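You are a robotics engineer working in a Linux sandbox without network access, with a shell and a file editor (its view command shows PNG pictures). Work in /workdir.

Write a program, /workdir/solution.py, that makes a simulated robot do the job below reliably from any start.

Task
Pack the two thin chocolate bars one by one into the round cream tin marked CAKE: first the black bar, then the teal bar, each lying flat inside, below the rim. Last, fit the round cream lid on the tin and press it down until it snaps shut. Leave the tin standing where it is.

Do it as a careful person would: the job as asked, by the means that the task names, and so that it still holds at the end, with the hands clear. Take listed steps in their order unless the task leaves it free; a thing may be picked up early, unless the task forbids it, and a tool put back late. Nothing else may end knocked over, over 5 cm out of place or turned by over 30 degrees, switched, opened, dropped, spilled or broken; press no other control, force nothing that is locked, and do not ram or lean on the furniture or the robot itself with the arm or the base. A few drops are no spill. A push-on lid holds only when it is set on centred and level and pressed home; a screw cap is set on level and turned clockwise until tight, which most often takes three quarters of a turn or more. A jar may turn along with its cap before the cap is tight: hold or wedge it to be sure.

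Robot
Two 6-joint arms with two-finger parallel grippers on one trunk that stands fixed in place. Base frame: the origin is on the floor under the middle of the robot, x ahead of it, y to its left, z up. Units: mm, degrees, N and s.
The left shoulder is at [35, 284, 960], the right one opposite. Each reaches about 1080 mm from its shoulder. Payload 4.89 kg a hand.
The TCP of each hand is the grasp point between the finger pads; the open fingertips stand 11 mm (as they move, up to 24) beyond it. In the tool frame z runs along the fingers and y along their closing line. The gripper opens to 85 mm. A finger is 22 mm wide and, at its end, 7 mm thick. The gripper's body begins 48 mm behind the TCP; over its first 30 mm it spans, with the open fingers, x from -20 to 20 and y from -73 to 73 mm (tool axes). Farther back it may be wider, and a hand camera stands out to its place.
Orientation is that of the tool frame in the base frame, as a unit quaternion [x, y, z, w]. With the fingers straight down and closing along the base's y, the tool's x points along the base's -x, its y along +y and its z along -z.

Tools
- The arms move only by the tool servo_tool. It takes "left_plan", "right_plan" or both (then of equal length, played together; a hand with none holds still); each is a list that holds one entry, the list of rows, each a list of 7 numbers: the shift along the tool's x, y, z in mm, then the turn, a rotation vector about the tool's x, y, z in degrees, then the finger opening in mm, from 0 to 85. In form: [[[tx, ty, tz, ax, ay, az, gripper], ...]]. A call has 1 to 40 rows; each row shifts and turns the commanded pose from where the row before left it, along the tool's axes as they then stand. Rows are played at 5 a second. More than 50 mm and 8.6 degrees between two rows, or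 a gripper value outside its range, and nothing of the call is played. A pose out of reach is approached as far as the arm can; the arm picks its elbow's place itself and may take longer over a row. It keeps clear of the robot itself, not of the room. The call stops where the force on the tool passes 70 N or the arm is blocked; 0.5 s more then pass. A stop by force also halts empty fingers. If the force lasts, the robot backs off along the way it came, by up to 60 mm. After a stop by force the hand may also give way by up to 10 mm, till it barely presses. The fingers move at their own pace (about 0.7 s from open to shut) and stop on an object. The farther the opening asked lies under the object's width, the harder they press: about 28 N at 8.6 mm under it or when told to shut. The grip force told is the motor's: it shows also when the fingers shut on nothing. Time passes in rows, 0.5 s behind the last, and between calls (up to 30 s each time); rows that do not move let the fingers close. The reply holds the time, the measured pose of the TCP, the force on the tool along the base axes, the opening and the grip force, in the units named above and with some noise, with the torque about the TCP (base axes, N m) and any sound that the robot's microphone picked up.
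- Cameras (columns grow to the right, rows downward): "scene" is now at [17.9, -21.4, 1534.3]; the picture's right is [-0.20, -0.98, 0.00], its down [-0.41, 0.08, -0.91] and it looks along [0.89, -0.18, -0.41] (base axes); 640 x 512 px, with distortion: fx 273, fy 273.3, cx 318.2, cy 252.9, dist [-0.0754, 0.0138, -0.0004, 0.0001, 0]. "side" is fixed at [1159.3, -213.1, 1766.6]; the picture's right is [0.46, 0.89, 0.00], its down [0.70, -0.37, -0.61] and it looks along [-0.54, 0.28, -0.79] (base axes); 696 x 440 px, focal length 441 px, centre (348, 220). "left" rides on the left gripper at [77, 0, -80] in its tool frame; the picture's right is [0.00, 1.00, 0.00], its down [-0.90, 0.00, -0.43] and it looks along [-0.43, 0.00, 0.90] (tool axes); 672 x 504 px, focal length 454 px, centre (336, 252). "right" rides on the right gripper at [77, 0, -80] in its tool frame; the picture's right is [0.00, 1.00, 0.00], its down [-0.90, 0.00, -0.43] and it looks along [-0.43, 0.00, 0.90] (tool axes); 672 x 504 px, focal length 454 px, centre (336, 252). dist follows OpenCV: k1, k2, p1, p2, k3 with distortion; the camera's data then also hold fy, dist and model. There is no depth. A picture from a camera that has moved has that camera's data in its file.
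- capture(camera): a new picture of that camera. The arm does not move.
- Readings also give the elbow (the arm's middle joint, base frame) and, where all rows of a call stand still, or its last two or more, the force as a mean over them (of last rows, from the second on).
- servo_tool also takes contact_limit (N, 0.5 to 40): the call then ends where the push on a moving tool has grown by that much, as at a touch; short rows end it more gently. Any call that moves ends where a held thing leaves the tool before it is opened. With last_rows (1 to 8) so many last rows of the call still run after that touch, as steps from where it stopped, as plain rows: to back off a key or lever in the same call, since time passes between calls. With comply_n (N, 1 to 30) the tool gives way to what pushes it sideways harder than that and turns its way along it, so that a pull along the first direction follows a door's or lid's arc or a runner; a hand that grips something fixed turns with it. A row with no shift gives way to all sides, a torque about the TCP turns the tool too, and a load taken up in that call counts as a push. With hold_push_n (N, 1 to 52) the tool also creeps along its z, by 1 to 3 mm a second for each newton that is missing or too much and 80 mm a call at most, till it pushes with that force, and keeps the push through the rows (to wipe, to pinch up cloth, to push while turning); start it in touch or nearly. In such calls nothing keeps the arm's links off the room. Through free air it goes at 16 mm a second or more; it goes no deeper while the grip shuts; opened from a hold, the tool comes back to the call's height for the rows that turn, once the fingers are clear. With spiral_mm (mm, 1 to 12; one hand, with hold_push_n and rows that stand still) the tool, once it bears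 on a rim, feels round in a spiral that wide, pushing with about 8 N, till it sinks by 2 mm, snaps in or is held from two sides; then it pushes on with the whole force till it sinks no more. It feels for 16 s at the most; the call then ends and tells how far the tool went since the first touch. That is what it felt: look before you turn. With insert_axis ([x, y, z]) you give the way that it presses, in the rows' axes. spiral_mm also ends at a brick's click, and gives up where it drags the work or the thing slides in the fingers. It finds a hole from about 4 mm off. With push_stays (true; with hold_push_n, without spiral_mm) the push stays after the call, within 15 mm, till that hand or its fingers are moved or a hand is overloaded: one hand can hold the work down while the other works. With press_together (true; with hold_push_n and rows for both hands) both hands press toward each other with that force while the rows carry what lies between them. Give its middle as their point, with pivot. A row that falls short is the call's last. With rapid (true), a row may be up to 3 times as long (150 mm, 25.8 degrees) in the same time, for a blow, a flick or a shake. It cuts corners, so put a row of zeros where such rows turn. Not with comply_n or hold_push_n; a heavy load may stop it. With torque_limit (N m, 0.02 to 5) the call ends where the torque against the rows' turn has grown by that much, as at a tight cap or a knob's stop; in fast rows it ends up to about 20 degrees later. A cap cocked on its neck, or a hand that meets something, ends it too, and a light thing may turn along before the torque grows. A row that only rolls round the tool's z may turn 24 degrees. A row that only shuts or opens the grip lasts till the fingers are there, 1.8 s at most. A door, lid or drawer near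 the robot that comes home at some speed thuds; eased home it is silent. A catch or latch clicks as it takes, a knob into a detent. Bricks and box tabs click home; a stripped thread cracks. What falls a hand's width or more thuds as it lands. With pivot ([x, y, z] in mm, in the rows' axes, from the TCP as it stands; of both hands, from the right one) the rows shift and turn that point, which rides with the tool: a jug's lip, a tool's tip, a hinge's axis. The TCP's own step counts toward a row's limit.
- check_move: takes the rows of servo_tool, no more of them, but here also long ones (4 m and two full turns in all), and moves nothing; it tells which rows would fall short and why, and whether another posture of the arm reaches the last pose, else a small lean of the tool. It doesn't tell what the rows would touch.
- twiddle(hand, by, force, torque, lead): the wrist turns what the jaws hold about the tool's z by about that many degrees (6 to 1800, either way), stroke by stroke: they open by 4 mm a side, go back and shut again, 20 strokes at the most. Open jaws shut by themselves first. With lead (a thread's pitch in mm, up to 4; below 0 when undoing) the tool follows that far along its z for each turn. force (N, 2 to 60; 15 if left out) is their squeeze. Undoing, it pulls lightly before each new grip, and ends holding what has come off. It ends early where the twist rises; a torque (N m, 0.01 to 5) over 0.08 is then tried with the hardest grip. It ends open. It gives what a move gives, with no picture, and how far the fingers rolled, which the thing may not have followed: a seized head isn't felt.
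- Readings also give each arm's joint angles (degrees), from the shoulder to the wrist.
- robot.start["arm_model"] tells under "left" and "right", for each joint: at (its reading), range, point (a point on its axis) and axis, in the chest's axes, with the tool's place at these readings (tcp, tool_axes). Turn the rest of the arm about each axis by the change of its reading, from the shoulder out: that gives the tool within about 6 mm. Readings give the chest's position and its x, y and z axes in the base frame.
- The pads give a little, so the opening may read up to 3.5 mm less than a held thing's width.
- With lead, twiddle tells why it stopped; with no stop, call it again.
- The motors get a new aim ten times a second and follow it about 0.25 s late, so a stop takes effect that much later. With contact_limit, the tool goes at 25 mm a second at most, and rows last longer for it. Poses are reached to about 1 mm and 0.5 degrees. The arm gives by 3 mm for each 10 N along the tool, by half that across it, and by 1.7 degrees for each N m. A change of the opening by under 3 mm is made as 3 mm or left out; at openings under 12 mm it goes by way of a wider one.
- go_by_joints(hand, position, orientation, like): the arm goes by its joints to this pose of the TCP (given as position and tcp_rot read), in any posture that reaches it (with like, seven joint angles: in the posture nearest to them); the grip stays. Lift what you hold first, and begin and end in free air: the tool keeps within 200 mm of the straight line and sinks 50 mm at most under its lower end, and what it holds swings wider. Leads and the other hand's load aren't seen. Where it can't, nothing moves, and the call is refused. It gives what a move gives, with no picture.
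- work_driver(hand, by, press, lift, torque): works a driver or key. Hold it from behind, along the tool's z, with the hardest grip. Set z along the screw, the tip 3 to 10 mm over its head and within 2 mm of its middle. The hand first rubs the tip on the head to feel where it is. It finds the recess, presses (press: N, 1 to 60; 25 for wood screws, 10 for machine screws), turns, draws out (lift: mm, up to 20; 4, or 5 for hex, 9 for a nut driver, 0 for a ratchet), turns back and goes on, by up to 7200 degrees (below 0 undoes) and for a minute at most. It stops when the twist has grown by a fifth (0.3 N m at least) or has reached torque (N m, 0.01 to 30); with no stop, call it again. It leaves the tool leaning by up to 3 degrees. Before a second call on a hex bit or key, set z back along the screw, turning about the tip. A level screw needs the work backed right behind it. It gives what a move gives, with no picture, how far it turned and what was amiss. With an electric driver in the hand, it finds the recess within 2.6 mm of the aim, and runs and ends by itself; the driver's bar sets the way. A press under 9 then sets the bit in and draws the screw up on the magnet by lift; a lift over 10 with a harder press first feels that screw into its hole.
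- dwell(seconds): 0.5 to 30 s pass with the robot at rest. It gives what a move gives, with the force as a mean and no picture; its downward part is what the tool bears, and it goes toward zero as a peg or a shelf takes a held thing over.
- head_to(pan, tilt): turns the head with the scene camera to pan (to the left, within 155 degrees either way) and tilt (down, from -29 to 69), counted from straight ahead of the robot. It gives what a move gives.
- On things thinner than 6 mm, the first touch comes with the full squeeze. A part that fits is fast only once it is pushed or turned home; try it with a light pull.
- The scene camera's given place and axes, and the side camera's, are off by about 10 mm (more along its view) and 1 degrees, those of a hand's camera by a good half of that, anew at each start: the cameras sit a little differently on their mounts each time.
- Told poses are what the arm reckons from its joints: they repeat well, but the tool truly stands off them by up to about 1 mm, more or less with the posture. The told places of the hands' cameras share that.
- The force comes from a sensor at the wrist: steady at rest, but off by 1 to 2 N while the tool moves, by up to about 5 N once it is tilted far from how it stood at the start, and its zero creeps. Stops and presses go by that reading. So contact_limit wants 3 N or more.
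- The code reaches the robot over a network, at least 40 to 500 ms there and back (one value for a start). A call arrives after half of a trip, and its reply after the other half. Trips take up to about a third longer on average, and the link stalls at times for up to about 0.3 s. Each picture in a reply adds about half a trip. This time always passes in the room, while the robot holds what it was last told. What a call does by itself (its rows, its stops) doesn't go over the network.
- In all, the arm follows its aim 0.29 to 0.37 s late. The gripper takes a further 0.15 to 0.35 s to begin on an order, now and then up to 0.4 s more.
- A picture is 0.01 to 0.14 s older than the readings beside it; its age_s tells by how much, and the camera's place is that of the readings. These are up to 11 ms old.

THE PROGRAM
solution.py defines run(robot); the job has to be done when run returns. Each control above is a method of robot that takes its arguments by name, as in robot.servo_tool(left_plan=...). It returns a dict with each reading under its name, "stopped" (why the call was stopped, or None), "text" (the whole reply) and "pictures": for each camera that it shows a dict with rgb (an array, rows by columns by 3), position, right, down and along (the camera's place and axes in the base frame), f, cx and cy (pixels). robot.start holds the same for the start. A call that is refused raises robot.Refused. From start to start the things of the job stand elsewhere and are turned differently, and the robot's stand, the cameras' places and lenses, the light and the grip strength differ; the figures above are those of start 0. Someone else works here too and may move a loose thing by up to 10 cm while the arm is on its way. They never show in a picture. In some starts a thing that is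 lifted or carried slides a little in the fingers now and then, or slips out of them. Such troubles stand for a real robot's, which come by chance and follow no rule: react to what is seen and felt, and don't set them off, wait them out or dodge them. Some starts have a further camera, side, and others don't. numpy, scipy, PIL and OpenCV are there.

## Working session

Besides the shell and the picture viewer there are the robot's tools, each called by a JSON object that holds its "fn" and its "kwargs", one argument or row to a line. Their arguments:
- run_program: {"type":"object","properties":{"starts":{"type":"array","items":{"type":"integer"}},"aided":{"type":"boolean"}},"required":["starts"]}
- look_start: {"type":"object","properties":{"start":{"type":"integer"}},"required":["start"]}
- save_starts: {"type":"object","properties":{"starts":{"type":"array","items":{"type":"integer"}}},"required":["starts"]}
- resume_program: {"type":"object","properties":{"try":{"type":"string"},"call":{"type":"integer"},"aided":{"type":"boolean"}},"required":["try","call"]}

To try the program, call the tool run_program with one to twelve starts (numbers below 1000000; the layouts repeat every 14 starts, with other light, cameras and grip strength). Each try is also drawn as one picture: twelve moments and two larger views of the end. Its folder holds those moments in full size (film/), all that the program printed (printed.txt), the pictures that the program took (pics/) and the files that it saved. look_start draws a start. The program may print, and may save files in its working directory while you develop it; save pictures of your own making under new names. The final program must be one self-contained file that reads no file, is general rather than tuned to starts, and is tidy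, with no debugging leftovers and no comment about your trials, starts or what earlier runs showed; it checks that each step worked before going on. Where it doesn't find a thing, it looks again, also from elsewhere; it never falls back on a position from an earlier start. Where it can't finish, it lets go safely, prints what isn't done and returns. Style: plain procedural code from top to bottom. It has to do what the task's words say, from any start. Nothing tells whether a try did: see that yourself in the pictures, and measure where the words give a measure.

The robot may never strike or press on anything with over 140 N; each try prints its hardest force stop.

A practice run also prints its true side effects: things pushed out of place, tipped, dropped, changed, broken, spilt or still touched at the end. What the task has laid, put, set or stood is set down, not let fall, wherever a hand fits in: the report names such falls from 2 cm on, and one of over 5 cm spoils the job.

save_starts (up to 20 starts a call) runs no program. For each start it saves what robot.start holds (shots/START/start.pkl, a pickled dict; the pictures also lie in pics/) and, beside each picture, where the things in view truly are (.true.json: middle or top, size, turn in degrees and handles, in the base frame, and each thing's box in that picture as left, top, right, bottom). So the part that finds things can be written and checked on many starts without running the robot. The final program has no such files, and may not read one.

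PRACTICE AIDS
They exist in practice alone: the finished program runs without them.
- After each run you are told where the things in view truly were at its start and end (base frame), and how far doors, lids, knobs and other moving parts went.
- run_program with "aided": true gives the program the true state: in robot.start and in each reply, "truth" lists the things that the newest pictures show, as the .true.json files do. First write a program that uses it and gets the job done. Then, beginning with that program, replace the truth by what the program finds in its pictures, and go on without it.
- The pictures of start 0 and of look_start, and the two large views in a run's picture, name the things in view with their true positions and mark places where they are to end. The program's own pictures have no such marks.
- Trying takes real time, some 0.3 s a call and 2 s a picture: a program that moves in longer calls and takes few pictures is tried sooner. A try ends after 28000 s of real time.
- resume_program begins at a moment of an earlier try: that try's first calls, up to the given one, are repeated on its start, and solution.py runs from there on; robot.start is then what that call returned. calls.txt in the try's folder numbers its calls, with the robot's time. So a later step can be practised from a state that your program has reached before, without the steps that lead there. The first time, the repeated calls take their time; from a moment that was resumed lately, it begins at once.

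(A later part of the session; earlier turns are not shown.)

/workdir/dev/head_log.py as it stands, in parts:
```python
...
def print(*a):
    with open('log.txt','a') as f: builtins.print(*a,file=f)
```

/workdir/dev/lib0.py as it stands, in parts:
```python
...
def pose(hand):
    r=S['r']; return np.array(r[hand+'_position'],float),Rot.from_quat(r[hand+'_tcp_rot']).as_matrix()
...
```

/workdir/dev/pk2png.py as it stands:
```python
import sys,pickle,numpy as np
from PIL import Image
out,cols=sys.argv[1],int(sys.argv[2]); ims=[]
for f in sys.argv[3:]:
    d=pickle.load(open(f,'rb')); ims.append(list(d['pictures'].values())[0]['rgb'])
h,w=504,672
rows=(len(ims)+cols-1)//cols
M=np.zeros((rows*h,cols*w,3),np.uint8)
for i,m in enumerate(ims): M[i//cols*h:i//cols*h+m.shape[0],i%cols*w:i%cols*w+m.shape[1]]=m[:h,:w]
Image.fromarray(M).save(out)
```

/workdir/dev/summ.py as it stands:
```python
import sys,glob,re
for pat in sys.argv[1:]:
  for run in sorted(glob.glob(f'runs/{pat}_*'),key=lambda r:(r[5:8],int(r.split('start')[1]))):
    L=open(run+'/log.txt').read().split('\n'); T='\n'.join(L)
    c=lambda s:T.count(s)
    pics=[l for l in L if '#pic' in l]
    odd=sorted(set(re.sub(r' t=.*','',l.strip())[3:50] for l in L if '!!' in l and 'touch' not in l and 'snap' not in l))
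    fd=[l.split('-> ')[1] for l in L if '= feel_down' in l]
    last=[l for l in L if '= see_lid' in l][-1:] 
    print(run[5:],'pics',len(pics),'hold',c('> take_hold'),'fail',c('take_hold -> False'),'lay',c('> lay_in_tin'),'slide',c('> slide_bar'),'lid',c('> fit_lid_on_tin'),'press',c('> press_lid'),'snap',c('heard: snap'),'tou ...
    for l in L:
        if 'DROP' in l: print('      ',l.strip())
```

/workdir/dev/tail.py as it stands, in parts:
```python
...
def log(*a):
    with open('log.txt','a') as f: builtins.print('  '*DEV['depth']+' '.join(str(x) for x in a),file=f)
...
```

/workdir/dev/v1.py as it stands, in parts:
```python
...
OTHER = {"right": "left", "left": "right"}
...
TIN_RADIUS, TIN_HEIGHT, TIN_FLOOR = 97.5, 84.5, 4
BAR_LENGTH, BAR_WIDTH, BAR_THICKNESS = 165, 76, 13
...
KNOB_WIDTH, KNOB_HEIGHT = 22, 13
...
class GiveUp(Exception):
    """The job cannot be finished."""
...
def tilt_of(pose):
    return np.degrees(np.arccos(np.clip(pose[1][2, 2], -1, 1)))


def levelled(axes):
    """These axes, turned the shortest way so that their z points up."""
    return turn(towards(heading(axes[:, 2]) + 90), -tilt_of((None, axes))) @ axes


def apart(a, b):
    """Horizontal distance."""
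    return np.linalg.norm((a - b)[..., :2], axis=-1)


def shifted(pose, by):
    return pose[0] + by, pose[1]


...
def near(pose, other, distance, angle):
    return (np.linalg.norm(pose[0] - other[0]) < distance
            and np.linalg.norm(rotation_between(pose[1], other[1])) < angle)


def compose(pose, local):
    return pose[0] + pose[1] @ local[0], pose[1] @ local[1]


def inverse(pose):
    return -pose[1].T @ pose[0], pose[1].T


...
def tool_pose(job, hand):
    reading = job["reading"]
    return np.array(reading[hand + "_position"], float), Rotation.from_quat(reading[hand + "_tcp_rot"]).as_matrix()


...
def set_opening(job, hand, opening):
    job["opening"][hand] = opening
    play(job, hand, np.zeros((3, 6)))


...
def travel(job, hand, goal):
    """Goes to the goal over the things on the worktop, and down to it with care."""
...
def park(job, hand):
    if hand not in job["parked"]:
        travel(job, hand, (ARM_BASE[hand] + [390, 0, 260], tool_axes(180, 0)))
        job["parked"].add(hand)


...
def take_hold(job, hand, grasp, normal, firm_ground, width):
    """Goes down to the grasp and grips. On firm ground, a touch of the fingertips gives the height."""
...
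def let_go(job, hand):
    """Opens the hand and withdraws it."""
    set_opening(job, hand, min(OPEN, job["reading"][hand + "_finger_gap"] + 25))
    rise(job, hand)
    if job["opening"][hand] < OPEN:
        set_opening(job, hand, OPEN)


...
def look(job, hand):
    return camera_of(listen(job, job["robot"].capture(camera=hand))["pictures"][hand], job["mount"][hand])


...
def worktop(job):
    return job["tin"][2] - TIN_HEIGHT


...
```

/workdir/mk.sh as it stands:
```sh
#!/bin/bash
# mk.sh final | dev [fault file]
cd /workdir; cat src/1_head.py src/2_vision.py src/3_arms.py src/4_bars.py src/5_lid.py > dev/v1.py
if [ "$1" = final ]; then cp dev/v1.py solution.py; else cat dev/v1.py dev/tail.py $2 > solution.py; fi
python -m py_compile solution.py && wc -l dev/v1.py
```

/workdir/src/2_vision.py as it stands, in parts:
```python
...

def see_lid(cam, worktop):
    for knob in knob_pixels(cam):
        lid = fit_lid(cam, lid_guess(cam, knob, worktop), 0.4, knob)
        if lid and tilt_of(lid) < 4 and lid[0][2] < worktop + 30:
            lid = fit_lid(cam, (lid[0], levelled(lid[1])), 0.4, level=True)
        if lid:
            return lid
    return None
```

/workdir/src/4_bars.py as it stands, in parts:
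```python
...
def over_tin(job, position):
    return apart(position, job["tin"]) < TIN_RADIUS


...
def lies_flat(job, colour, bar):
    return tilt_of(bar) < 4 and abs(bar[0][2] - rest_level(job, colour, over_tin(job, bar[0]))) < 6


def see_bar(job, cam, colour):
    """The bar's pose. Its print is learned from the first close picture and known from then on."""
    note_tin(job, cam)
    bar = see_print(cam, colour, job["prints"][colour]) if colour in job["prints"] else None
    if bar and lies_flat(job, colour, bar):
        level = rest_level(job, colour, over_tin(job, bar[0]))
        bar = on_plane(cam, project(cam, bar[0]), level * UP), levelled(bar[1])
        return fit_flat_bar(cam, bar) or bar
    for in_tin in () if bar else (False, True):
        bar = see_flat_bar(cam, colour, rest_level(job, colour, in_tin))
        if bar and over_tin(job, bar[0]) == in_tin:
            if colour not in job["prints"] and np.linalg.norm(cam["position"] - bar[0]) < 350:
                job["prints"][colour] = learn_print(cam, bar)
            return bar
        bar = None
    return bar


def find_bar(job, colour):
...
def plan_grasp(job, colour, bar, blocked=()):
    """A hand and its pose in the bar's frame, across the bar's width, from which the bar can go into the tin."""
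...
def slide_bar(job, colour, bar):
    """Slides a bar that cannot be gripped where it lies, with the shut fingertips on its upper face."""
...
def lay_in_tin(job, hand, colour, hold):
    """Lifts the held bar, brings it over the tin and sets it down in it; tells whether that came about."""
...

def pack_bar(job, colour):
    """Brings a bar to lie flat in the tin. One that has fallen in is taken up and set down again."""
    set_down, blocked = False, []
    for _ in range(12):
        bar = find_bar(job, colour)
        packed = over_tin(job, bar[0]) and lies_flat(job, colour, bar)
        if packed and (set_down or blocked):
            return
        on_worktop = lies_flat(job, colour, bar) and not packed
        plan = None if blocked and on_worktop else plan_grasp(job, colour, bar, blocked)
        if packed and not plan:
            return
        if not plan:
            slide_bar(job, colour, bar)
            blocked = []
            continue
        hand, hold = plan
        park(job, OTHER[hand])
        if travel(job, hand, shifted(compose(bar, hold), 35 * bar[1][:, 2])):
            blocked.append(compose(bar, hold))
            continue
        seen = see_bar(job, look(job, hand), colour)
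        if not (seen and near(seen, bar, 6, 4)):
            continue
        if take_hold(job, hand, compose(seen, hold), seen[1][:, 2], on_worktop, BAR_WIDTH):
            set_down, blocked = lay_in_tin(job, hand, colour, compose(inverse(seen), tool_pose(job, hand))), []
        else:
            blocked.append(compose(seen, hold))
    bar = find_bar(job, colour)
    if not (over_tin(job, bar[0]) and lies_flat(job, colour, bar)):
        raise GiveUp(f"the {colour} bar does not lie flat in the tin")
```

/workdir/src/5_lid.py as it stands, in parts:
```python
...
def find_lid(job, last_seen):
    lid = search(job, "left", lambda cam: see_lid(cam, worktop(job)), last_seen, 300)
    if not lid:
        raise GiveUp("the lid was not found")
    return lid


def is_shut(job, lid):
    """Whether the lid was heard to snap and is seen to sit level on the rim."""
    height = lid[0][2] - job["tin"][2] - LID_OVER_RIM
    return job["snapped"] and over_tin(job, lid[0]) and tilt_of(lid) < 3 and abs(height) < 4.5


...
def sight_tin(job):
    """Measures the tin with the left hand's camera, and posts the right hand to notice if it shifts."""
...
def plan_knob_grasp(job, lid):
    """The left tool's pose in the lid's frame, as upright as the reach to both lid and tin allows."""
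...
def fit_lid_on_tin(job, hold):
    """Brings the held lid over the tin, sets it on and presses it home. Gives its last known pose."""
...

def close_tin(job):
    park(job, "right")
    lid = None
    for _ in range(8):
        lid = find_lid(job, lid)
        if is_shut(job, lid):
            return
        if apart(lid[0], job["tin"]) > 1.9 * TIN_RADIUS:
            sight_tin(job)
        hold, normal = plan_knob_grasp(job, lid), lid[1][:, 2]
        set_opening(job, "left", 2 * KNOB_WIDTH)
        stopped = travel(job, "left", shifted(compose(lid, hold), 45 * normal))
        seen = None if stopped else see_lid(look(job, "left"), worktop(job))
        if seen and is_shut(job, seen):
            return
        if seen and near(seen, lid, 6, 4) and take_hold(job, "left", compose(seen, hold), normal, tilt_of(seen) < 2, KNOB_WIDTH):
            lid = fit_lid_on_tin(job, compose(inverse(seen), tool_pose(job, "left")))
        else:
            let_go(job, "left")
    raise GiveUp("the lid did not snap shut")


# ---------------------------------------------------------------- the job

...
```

```bash
cd /workdir; python dev/summ.py 012 | cut -c1-330 | sed 's/\[choc[^]]*\][^]]*\] //g'; awk '/> close_tin/{f=1} f' runs/012_start8/log.txt | sed 's/\[choc[^]]*\][^]]*\] //g' | cut -c1-170 | head -70
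```

```text
012_start0 pics 41 hold 4 fail 0 lay 2 slide 0 lid 2 press 1 snap 1 touch -4.42 0.14 -4.02 0.05 -4.20 None 1.11 end  967.2 0.5>t ['stopped in row 4 (left hand): it sank and bears']
       DROP lid d=89 [lid rel [ 17. 138.] z944 y-92 t29]
012_start1 pics 41 hold 4 fail 0 lay 2 slide 0 lid 2 press 1 snap 1 touch -4.44 -0.27 -4.04 -0.41 -5.31 None 1.26 end  968.4 0.5>t ['stopped in row 4 (left hand): it sank and bears']
       DROP lid d=131 [lid rel [ 12. 134.] z946 y-89 t31]
012_start2 pics 45 hold 5 fail 0 lay 3 slide 0 lid 2 press 1 snap 1 touch -4.22 -4.12 -0.59 -4.02 -0.00 -4.03 None 1.09 end  967.6 0.3>t ['stopped in row 4 (left hand): it sank and bears', 'stopped in row 5 (right hand): the held thing l']
       DROP lid d=97 [lid rel [-20. 136.] z945 y-93 t30]
012_start3 pics 43 hold 4 fail 0 lay 2 slide 0 lid 2 press 1 snap 1 touch -2.90 -0.20 -3.00 -0.41 -3.98 None 1.80 end  966.  0.5>t ['stopped in row 4 (left hand): it sank and bears']
       DROP lid d=110 [lid rel [ 18. 136.] z944 y-89 t30]
012_start4 pics 44 hold 4 fail 0 lay 2 slide 0 lid 2 press 1 snap 1 touch -4.55 -0.11 -4.25 -0.26 -5.53 None 0.96 end  968.  0.1>t ['stopped in row 4 (left hand): it sank and bears']
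       DROP lid d=103 [lid rel [ -8. 135.] z945 y-89 t30]
012_start5 pics 58 hold 8 fail 0 lay 5 slide 1 lid 3 press 1 snap 1 touch -3.75 0.87 -3.65 -3.75 -0.24 -3.65 -3.55 -0.26 -3.47 None None 1.89 end  967.  0.5>t ['heard: thud', 'stopped in row 4 (left hand): it sank and bears', 'stopped in row 5 (left hand): the held thing le', 'stopped in row 5 (right hand): the held thing l', 's
       DROP lid d=112 [lid rel [  4. 136.] z945 y-91 t30]
012_start6 pics 48 hold 6 fail 0 lay 4 slide 0 lid 2 press 1 snap 1 touch -3.12 -3.12 -0.70 -3.12 -3.02 0.14 -4.02 None 1.34 end  966.6 0.2>t ['heard: thud', 'stopped in row 4 (left hand): it sank and bears', 'stopped in row 5 (right hand): the held thing l', 'stopped in row 6 (right hand): the held thing l']
       DROP lid d=47 [lid rel [ 5. 48.] z976 y-89 t10]
012_start7 pics 40 hold 4 fail 0 lay 2 slide 0 lid 2 press 1 snap 1 touch -5.12 0.07 -5.02 -0.08 -5.70 None 1.04 end  968.6 0.3>t ['stopped in row 4 (left hand): it sank and bears']
       DROP lid d=161 [lid rel [-18. 154.] z942 y-92 t28]
012_start8 pics 50 hold 3 fail 0 lay 2 slide 0 lid 1 press 0 snap 0 touch -4.79 -0.35 -4.69 0.47 -5.25 end  946.1 32.0>t []
       DROP lid d=93 [lid rel [-22. 128.] z947 y-93 t31]
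012_start9 pics 40 hold 4 fail 0 lay 2 slide 0 lid 2 press 1 snap 1 touch -3.56 -0.44 -3.16 -0.64 -4.75 None 1.26 end . 967. 0.6>t ['stopped in row 4 (left hand): it sank and bears']
       DROP lid d=55 [lid rel [-7. 58.] z975 y-89 t11]
> close_tin
  > find_lid None
    #pic 30 left [bisc [820.0, 100.0, 922.0] y-90 t0] [lid [790.0, 340.0, 897.0] y-90 t0]
    = see_lid 880.47 -> <[789.9 340.8 897.1] yaw0.0 tilt0.0>
    #pic 31 left [bisc [820.0, 100.0, 922.0] y-90 t0] [lid [790.0, 340.0, 897.0] y-90 t0]
    = see_lid 880.47 -> <[790.  340.5 896.7] yaw0.0 tilt0.0>
  = find_lid -> <[790.  340.5 896.7] yaw0.0 tilt0.0>
  > sight_tin
    #pic 32 left [bisc [820.0, 100.0, 922.0] y-90 t0] [lid [790.0, 340.0, 897.0] y-90 t0]
    = see_rim 964.97 0.40 -> {rim [820.6 101.  965. ] r97.5 s0.86}
    #pic 33 right [bisc [820.0, 100.0, 922.0] y-90 t0] [lid [790.0, 340.0, 897.0] y-90 t0]
    = see_rim 964.97 0.25 -> {rim [819.5 100.1 965. ] r97.5 s0.69}
  = plan_knob_grasp -> <[ 0.   0.  28.6] yaw157.2 tilt-0.0>
  #pic 34 left [bisc [820.0, 100.0, 922.0] y-90 t0] [lid [790.0, 340.0, 897.0] y-90 t0]
  = see_lid 880.47 -> <[790.2 340.6 897.1] yaw0.0 tilt0.0>
  > take_hold left <[790.2 340.6 925.8] yaw157.2 tilt-0.0> [0. 0. 1.] True 22
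    !! touch [-0.6, -0.4, 0.8] [0.0, 1.6, 2.1] t=208.1
    = feel_down left -> -5.25
  = take_hold -> True
  > fit_lid_on_tin <[ 0.3  0.4 27.5] yaw157.3 tilt-0.5>
    #pic 35 left [bisc [820.0, 100.0, 922.0] y-90 t0] [lid [790.0, 340.0, 1002.0] y-90 t0]
    = check_lid_hold -> <[-0.6  0.5 27.3] yaw157.3 tilt-0.5>
    DROP lid d=93 [lid rel [-22. 128.] z947 y-93 t31]
    > put_back left
  = fit_lid_on_tin -> <[ 820.5  100.7 1001.6] yaw-0.5 tilt0.2>
  > find_lid <[ 820.5  100.7 1001.6] yaw-0.5 tilt0.2>
    #pic 36 left [bisc [820.0, 100.0, 922.0] y-90 t0] [lid [799.0, 229.0, 947.0] y-93 t31]
    = see_lid 880.47 -> <[799.1 229.  946.3] yaw-0.0 tilt30.7>
    #pic 37 left [bisc [820.0, 100.0, 922.0] y-90 t0] [lid [799.0, 229.0, 947.0] y-93 t31]
    = see_lid 880.47 -> <[799.6 229.3 946.6] yaw0.7 tilt31.0>
  = find_lid -> <[799.6 229.3 946.6] yaw0.7 tilt31.0>
  = plan_knob_grasp -> <[ 0.   0.  28.6] yaw157.2 tilt-0.0>
  #pic 38 left [bisc [820.0, 100.0, 922.0] y-90 t0] [lid [799.0, 229.0, 947.0] y-93 t31]
  = see_lid 880.47 -> <[798.6 229.9 946. ] yaw4.8 tilt32.2>
  > find_lid <[799.6 229.3 946.6] yaw0.7 tilt31.0>
    #pic 39 left [bisc [820.0, 100.0, 922.0] y-90 t0] [lid [799.0, 229.0, 947.0] y-93 t31]
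    = see_lid 880.47 -> <[799.7 229.4 946.5] yaw0.7 tilt31.0>
  = find_lid -> <[799.7 229.4 946.5] yaw0.7 tilt31.0>
  = plan_knob_grasp -> <[ 0.   0.  28.6] yaw157.2 tilt-0.0>
  #pic 40 left [bisc [820.0, 100.0, 922.0] y-90 t0] [lid [799.0, 229.0, 947.0] y-93 t31]
  = see_lid 880.47 -> <[799.2 229.6 946.3] yaw4.5 tilt31.6>
  > find_lid <[799.7 229.4 946.5] yaw0.7 tilt31.0>
    #pic 41 left [bisc [820.0, 100.0, 922.0] y-90 t0] [lid [799.0, 229.0, 947.0] y-93 t31]
    = see_lid 880.47 -> <[799.6 229.3 946.6] yaw0.7 tilt31.0>
  = find_lid -> <[799.6 229.3 946.6] yaw0.7 tilt31.0>
  = plan_knob_grasp -> <[ 0.   0.  28.6] yaw157.2 tilt-0.0>
  #pic 42 left [bisc [820.0, 100.0, 922.0] y-90 t0] [lid [799.0, 229.0, 947.0] y-93 t31]
  = see_lid 880.47 -> <[798.5 229.9 946.1] yaw4.7 tilt32.2>
  > find_lid <[799.6 229.3 946.6] yaw0.7 tilt31.0>
    #pic 43 left [bisc [820.0, 100.0, 922.0] y-90 t0] [lid [799.0, 229.0, 947.0] y-93 t31]
    = see_lid 880.47 -> <[799.6 229.4 946.6] yaw0.7 tilt31.0>
  = find_lid -> <[799.6 229.4 946.6] yaw0.7 tilt31.0>
  = plan_knob_grasp -> <[ 0.   0.  28.6] yaw157.2 tilt-0.0>
  #pic 44 left [bisc [820.0, 100.0, 922.0] y-90 t0] [lid [799.0, 229.0, 947.0] y-93 t31]
  = see_lid 880.47 -> <[798.8 229.8 946.2] yaw4.7 tilt31.9>
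  > find_lid <[799.6 229.4 946.6] yaw0.7 tilt31.0>
    #pic 45 left [bisc [820.0, 100.0, 922.0] y-90 t0] [lid [799.0, 229.0, 947.0] y-93 t31]
    = see_lid 880.47 -> <[799.5 229.2 946.6] yaw0.7 tilt31.0>
  = find_lid -> <[799.5 229.2 946.6] yaw0.7 tilt31.0>
  = plan_knob_grasp -> <[ 0.   0.  28.6] yaw157.2 tilt-0.0>
  #pic 46 left [bisc [820.0, 100.0, 922.0] y-90 t0] [lid [799.0, 229.0, 947.0] y-93 t31]
  = see_lid 880.47 -> <[798.7 229.7 946.1] yaw4.7 tilt32.0>
  > find_lid <[799.5 229.2 946.6] yaw0.7 tilt31.0>
    #pic 47 left [bisc [820.0, 100.0, 922.0] y-90 t0] [lid [799.0, 229.0, 947.0] y-93 t31]
    = see_lid 880.47 -> <[799.5 229.4 946.5] yaw0.7 tilt31.0>
  = find_lid -> <[799.5 229.4 946.5] yaw0.7 tilt31.0>
  = plan_knob_grasp -> <[ 0.   0.  28.6] yaw157.2 tilt-0.0>
  #pic 48 left [bisc [820.0, 100.0, 922.0] y-90 t0] [lid [799.0, 229.0, 947.0] y-93 t31]
  = see_lid 880.47 -> <[798.6 229.8 946.2] yaw4.8 tilt32.1>
  > find_lid <[799.5 229.4 946.5] yaw0.7 tilt31.0>
```

View /workdir/runs/012_start8/film.png

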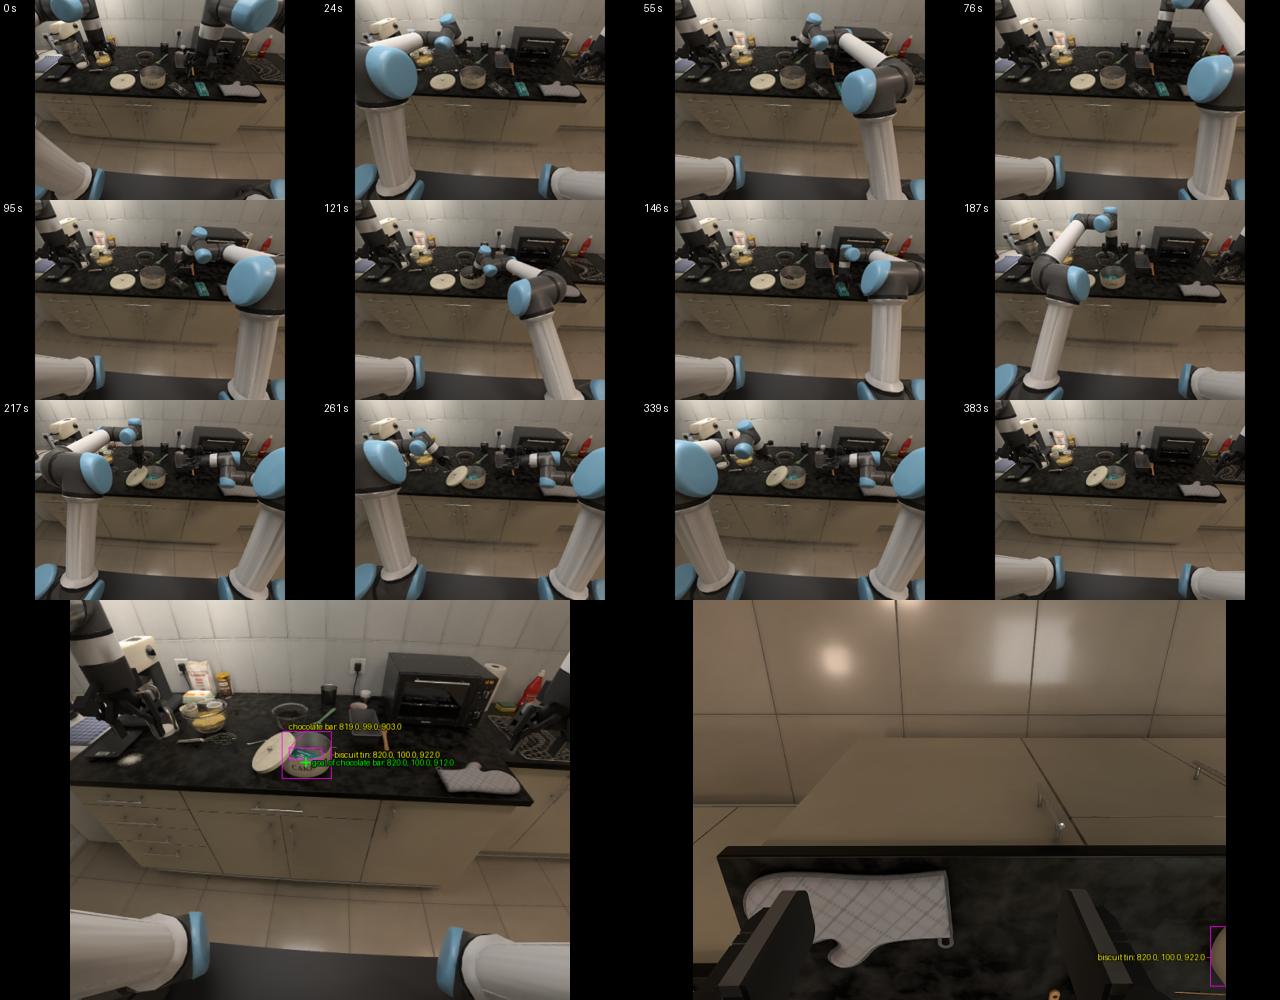

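```bash
cd /workdir; python - <<'E'
import glob,re,numpy as np
for run in sorted(glob.glob('runs/009_*')+glob.glob('runs/01[12]_*')):
    L=open(run+'/log.txt').read().split('\n')
    for i,l in enumerate(L):
        if 'held thing l' in l:
            prev=[x for x in L[:i] if '#pic' in x][-1]; nxt=[x for x in L[i:] if '#pic' in x][0]
            j=max(k for k in range(i) if '> lay_in_tin' in L[k] or '> fit_lid_on' in L[k])
            npic=sum('#pic' in x for x in L[j:i])
            P=lambda s:[(m[0],np.array(eval(m[1])),int(m[2]),int(m[3])) for m in re.findall(r'\[(\w+) (\[.*?\]) y(-?\d+) t(\d+)\]',s)]
            tin=[p for x in L if '#pic' in x for p in P(x) if p[0]=='bisc'][0][1]
            what='lid' if 'lid' in L[j] else 'choc'
            f=lambda s:[(int(np.hypot(*(p[1]-tin)[:2])),int(p[1][2]),p[3]) for p in P(s) if p[0]==what]
            print(run[5:],L[j].split()[1:4],'after pics',npic,l.strip()[14:21],l.split()[-1],'before',f(prev),'after',f(nxt))
E
```

```text
009_start12 ['fit_lid_on_tin', '<[-0.4', '0.4'] after pics 0 row 5 ( t=205.3 before [(253, 897, 0)] after [(256, 897, 0)]
009_start12 ['fit_lid_on_tin', '<[', '0.'] after pics 0 row 5 ( t=240.2 before [(256, 897, 0)] after [(256, 897, 0)]
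009_start16 ['lay_in_tin', 'right', 'teal'] after pics 3 row 2 ( t=139.8 before [(1, 891, 0), (1, 997, 0)] after [(1, 891, 0), (7, 903, 2)]
009_start23 ['lay_in_tin', 'right', 'teal'] after pics 1 row 7 ( t=153.2 before [(0, 891, 0), (422, 995, 0)] after [(0, 891, 0), (257, 887, 0)]
009_start5 ['lay_in_tin', 'right', 'teal'] after pics 1 row 6 ( t=158.4 before [(1, 891, 0), (399, 994, 0)] after [(1, 891, 0), (249, 887, 0)]
011_start1 ['lay_in_tin', 'right', 'teal'] after pics 1 row 1 ( t=228.1 before [(1, 891, 0), (165, 926, 32)] after [(1, 891, 0), (165, 926, 32)]
011_start2 ['lay_in_tin', 'right', 'black'] after pics 1 row 5 ( t=154.8 before [(170, 995, 0), (371, 887, 0)] after [(86, 972, 0), (371, 887, 0)]
011_start2 ['fit_lid_on_tin', '<[-0.1', '0.'] after pics 0 row 5 ( t=391.0 before [(241, 897, 0)] after [(241, 897, 0)]
011_start2 ['fit_lid_on_tin', '<[', '0.2'] after pics 0 row 4 ( t=432.1 before [(241, 897, 0)] after [(241, 897, 0)]
011_start6 ['lay_in_tin', 'right', 'black'] after pics 0 row 5 ( t=202.1 before [(204, 887, 0), (388, 887, 0)] after [(204, 887, 0), (388, 887, 0)]
011_start6 ['lay_in_tin', 'right', 'teal'] after pics 0 row 5 ( t=290.1 before [(1, 891, 0), (388, 887, 0)] after [(1, 891, 0), (385, 887, 0)]
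012_start2 ['lay_in_tin', 'right', 'black'] after pics 0 row 5 ( t=122.5 before [(201, 887, 0), (371, 887, 0)] after [(200, 887, 0), (371, 887, 0)]
012_start5 ['lay_in_tin', 'right', 'black'] after pics 1 row 7 ( t=134.7 before [(291, 995, 0), (399, 887, 0)] after [(148, 887, 0), (399, 887, 0)]
012_start5 ['lay_in_tin', 'right', 'black'] after pics 0 row 5 ( t=193.7 before [(186, 887, 0), (399, 887, 0)] after [(185, 887, 0), (399, 887, 0)]
012_start5 ['lay_in_tin', 'right', 'teal'] after pics 1 row 7 ( t=282.2 before [(1, 891, 0), (399, 994, 1)] after [(1, 891, 0), (235, 887, 0)]
012_start5 ['fit_lid_on_tin', '<[', '0.5'] after pics 0 row 5 ( t=440.2 before [(135, 945, 30)] after [(136, 945, 30)]
012_start6 ['lay_in_tin', 'right', 'black'] after pics 0 row 5 ( t=108.8 before [(244, 887, 0), (388, 887, 0)] after [(244, 887, 0), (388, 887, 0)]
012_start6 ['lay_in_tin', 'right', 'teal'] after pics 1 row 6 ( t=196.9 before [(1, 891, 0), (388, 995, 0)] after [(1, 891, 0), (258, 887, 0)]
```

```bash
cd /workdir; python - <<'E'
def sub(f,a,b):
    s=open(f).read(); assert s.count(a)==1,(f,a,s.count(a)); open(f,'w').write(s.replace(a,b))
sub('src/2_vision.py','''        if lid:
            return lid
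    return None
''','''        if lid:
            return lid[0], lid[1] @ levelled(lid[1]).T
    return None
''')
sub('src/2_vision.py','''def see_lid(cam, worktop):
''','''def see_lid(cam, worktop):
    """The lid's pose. As the lid is round, its axes are taken as tilted but not turned."""
''')
s=open('src/5_lid.py').read()
a=s.index('def close_tin(job):'); b=s.index('# ---------------------------------------------------------------- the job')
s=s[:a]+'''def close_tin(job):
    """Fits the lid, and takes it up again until it is both heard and seen to be shut."""
    park(job, "right")
    last_seen = seen = None
    for _ in range(12):
        lid = last_seen = seen or find_lid(job, last_seen)
        if is_shut(job, lid):
            return
        if apart(lid[0], job["tin"]) > 1.9 * TIN_RADIUS:
            sight_tin(job)
        hold, normal = plan_knob_grasp(job, lid), lid[1][:, 2]
        set_opening(job, "left", 2 * KNOB_WIDTH)
        stopped = travel(job, "left", shifted(compose(lid, hold), 45 * normal))
        seen = None if stopped else see_lid(look(job, "left"), worktop(job))
        if seen and near(seen, lid, 6, 4) and not is_shut(job, seen):
            if take_hold(job, "left", compose(seen, hold), normal, tilt_of(seen) < 2, KNOB_WIDTH):
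                last_seen = fit_lid_on_tin(job, compose(inverse(seen), tool_pose(job, "left")))
            seen = None
        let_go(job, "left")
    raise GiveUp("the lid did not snap shut")


'''+s[b:]
open('src/5_lid.py','w').write(s)
s=open('src/4_bars.py').read()
a=s.index('def pack_bar(job, colour):')
s=s[:a]+'''def pack_bar(job, colour):
    """Brings a bar to lie flat in the tin. One that has fallen in is taken up and set down again."""
    set_down, blocked, seen = False, [], None
    for _ in range(16):
        before = job["bars"][colour]
        bar = job["bars"][colour] = seen or find_bar(job, colour)
        blocked, seen = blocked if near(bar, before, 10, 10) else [], None
        on_worktop = lies_flat(job, colour, bar) and not over_tin(job, bar[0])
        plan = None if blocked and on_worktop else plan_grasp(job, colour, bar, blocked)
        if is_packed(job, colour, bar) and (set_down or len(blocked) > 2 or not plan):
            return
        if not plan:
            slide_bar(job, colour, bar)
            blocked = []
            continue
        hand, hold = plan
        park(job, OTHER[hand])
        if travel(job, hand, shifted(compose(bar, hold), 35 * bar[1][:, 2])):
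            blocked.append(compose(bar, hold))
            continue
        seen = see_bar(job, look(job, hand), colour)
        if seen and near(seen, bar, 6, 4):
            if take_hold(job, hand, compose(seen, hold), seen[1][:, 2], on_worktop, BAR_WIDTH):
                set_down, blocked = lay_in_tin(job, hand, colour, compose(inverse(seen), tool_pose(job, hand))), []
            else:
                blocked.append(compose(seen, hold))
            seen = None
    if not is_packed(job, colour, find_bar(job, colour)):
        raise GiveUp(f"the {colour} bar does not lie flat in the tin")


'''
s=s.replace('''def see_bar(job, cam, colour):''','''def is_packed(job, colour, bar):
    return over_tin(job, bar[0]) and lies_flat(job, colour, bar)


def see_bar(job, cam, colour):''')
open('src/4_bars.py','w').write(s)
E
./mk.sh dev; python dev/pk2png.py /tmp/a.png 3 runs/011_start10/snap_0{19,20,21,22,23,24}.pkl; grep -n -A14 DROP runs/011_start10/log.txt | cut -c1-150
```

```text
1033 dev/v1.py
51:    DROP black d=47 [choc rel [ 1. 11.] z890 y177 t178] [lid rel [ 22. 273.] z897 y-90 t0]
52-    > put_back right
53-  = lay_in_tin -> False
54-  > find_bar black
55-    #pic 20 right [choc [769.0, 78.0, 890.0] y177 t178] [choc [742.0, -307.0, 887.0] y-48 t0] [bisc [768.0, 67.0, 922.0] y100 t0] [lid [790.0, 340.
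56-    = see_rim 964.35 0.40 -> {rim [768.5  67.1 964.4] r97.5 s0.67}
57-    = see_bar black -> None
58-    #pic 21 right [choc [769.0, 78.0, 890.0] y177 t178] [choc [742.0, -307.0, 887.0] y-48 t0] [bisc [768.0, 67.0, 922.0] y100 t0] [lid [790.0, 340.
59-    = see_rim 964.35 0.40 -> {rim [768.7  67.3 964.4] r97.5 s0.89}
60-    = see_bar black -> None
61-    #pic 22 right [choc [769.0, 78.0, 890.0] y177 t178] [choc [742.0, -307.0, 887.0] y-48 t0] [bisc [768.0, 67.0, 922.0] y100 t0] [lid [790.0, 340.
62-    = see_rim 964.35 0.40 -> {rim [768.6  67.6 964.4] r97.5 s0.84}
63-    = see_bar black -> None
64-    #pic 23 right [choc [769.0, 78.0, 890.0] y177 t178] [choc [742.0, -307.0, 887.0] y-48 t0] [bisc [768.0, 67.0, 922.0] y100 t0]
65-    = see_rim 964.35 0.40 -> {rim [768.   66.8 964.4] r97.5 s0.57}
```

View /tmp/a.png

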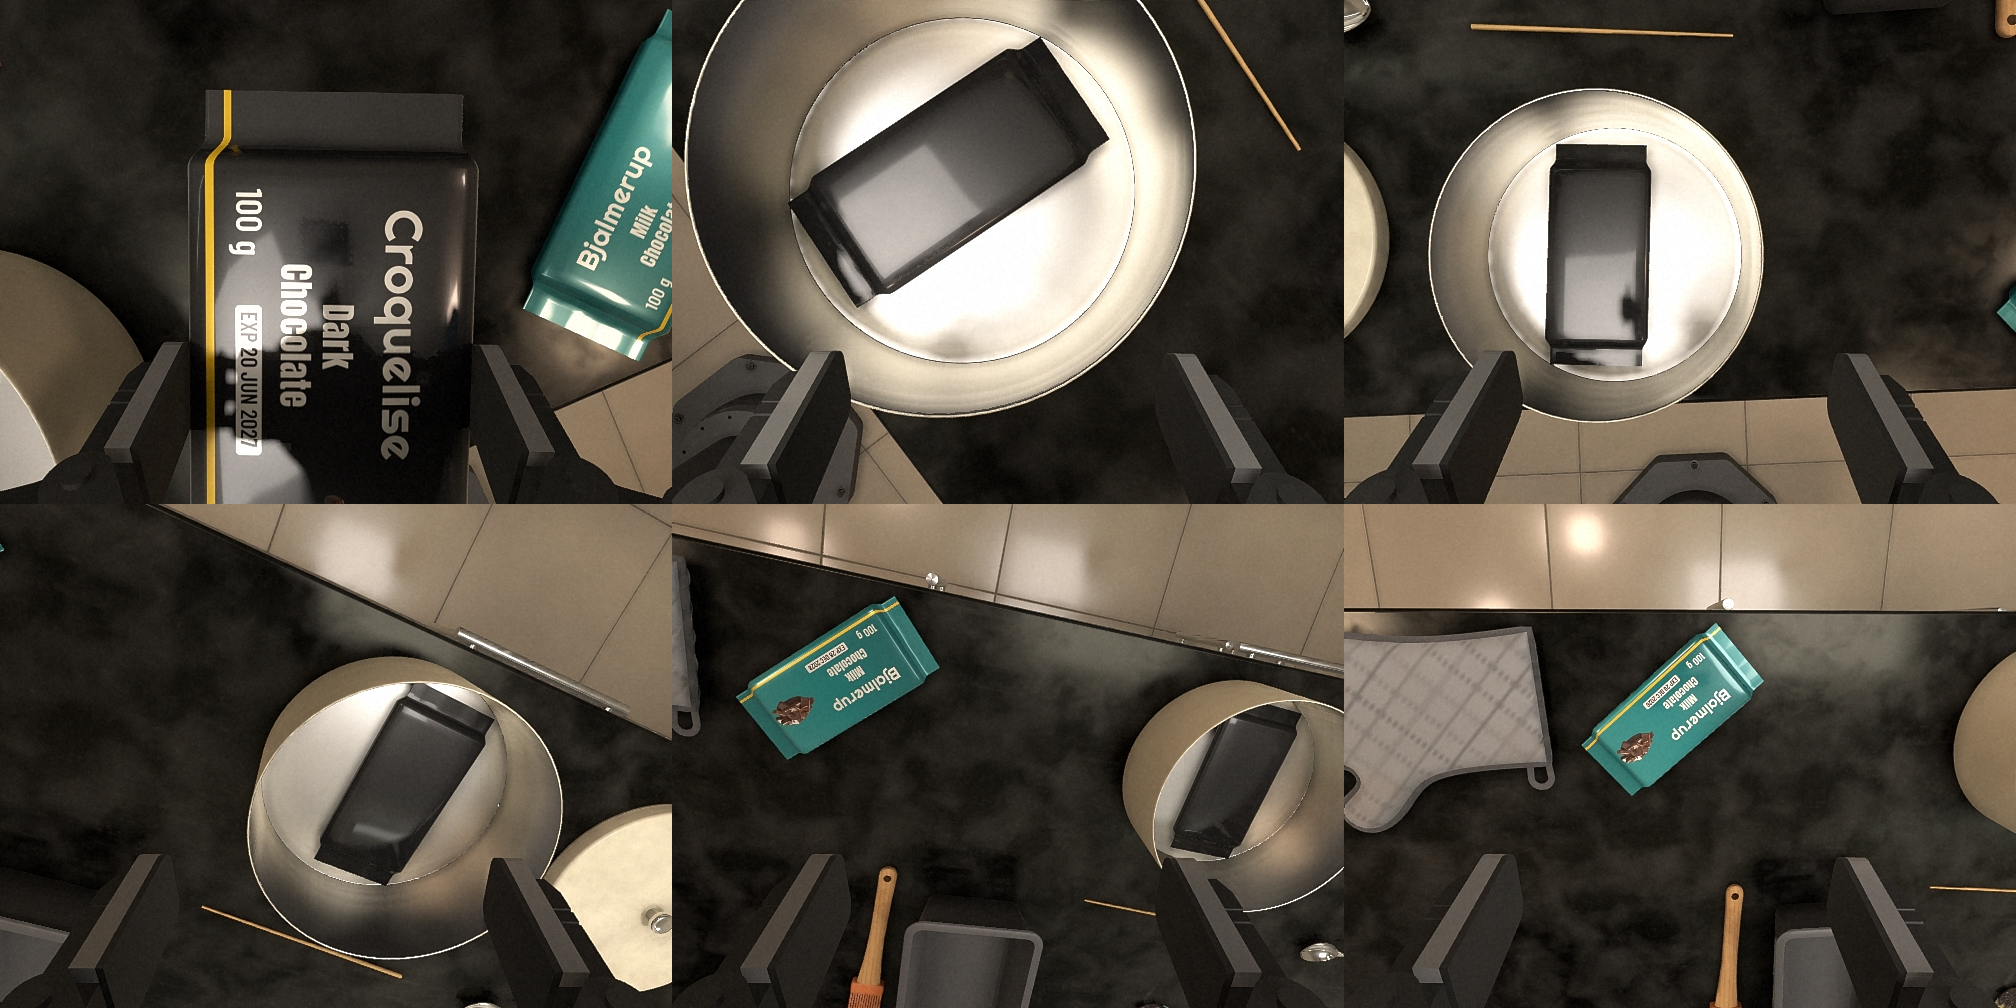

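```bash
cd /workdir; ./mk.sh final
```

```text
1033 dev/v1.py
```

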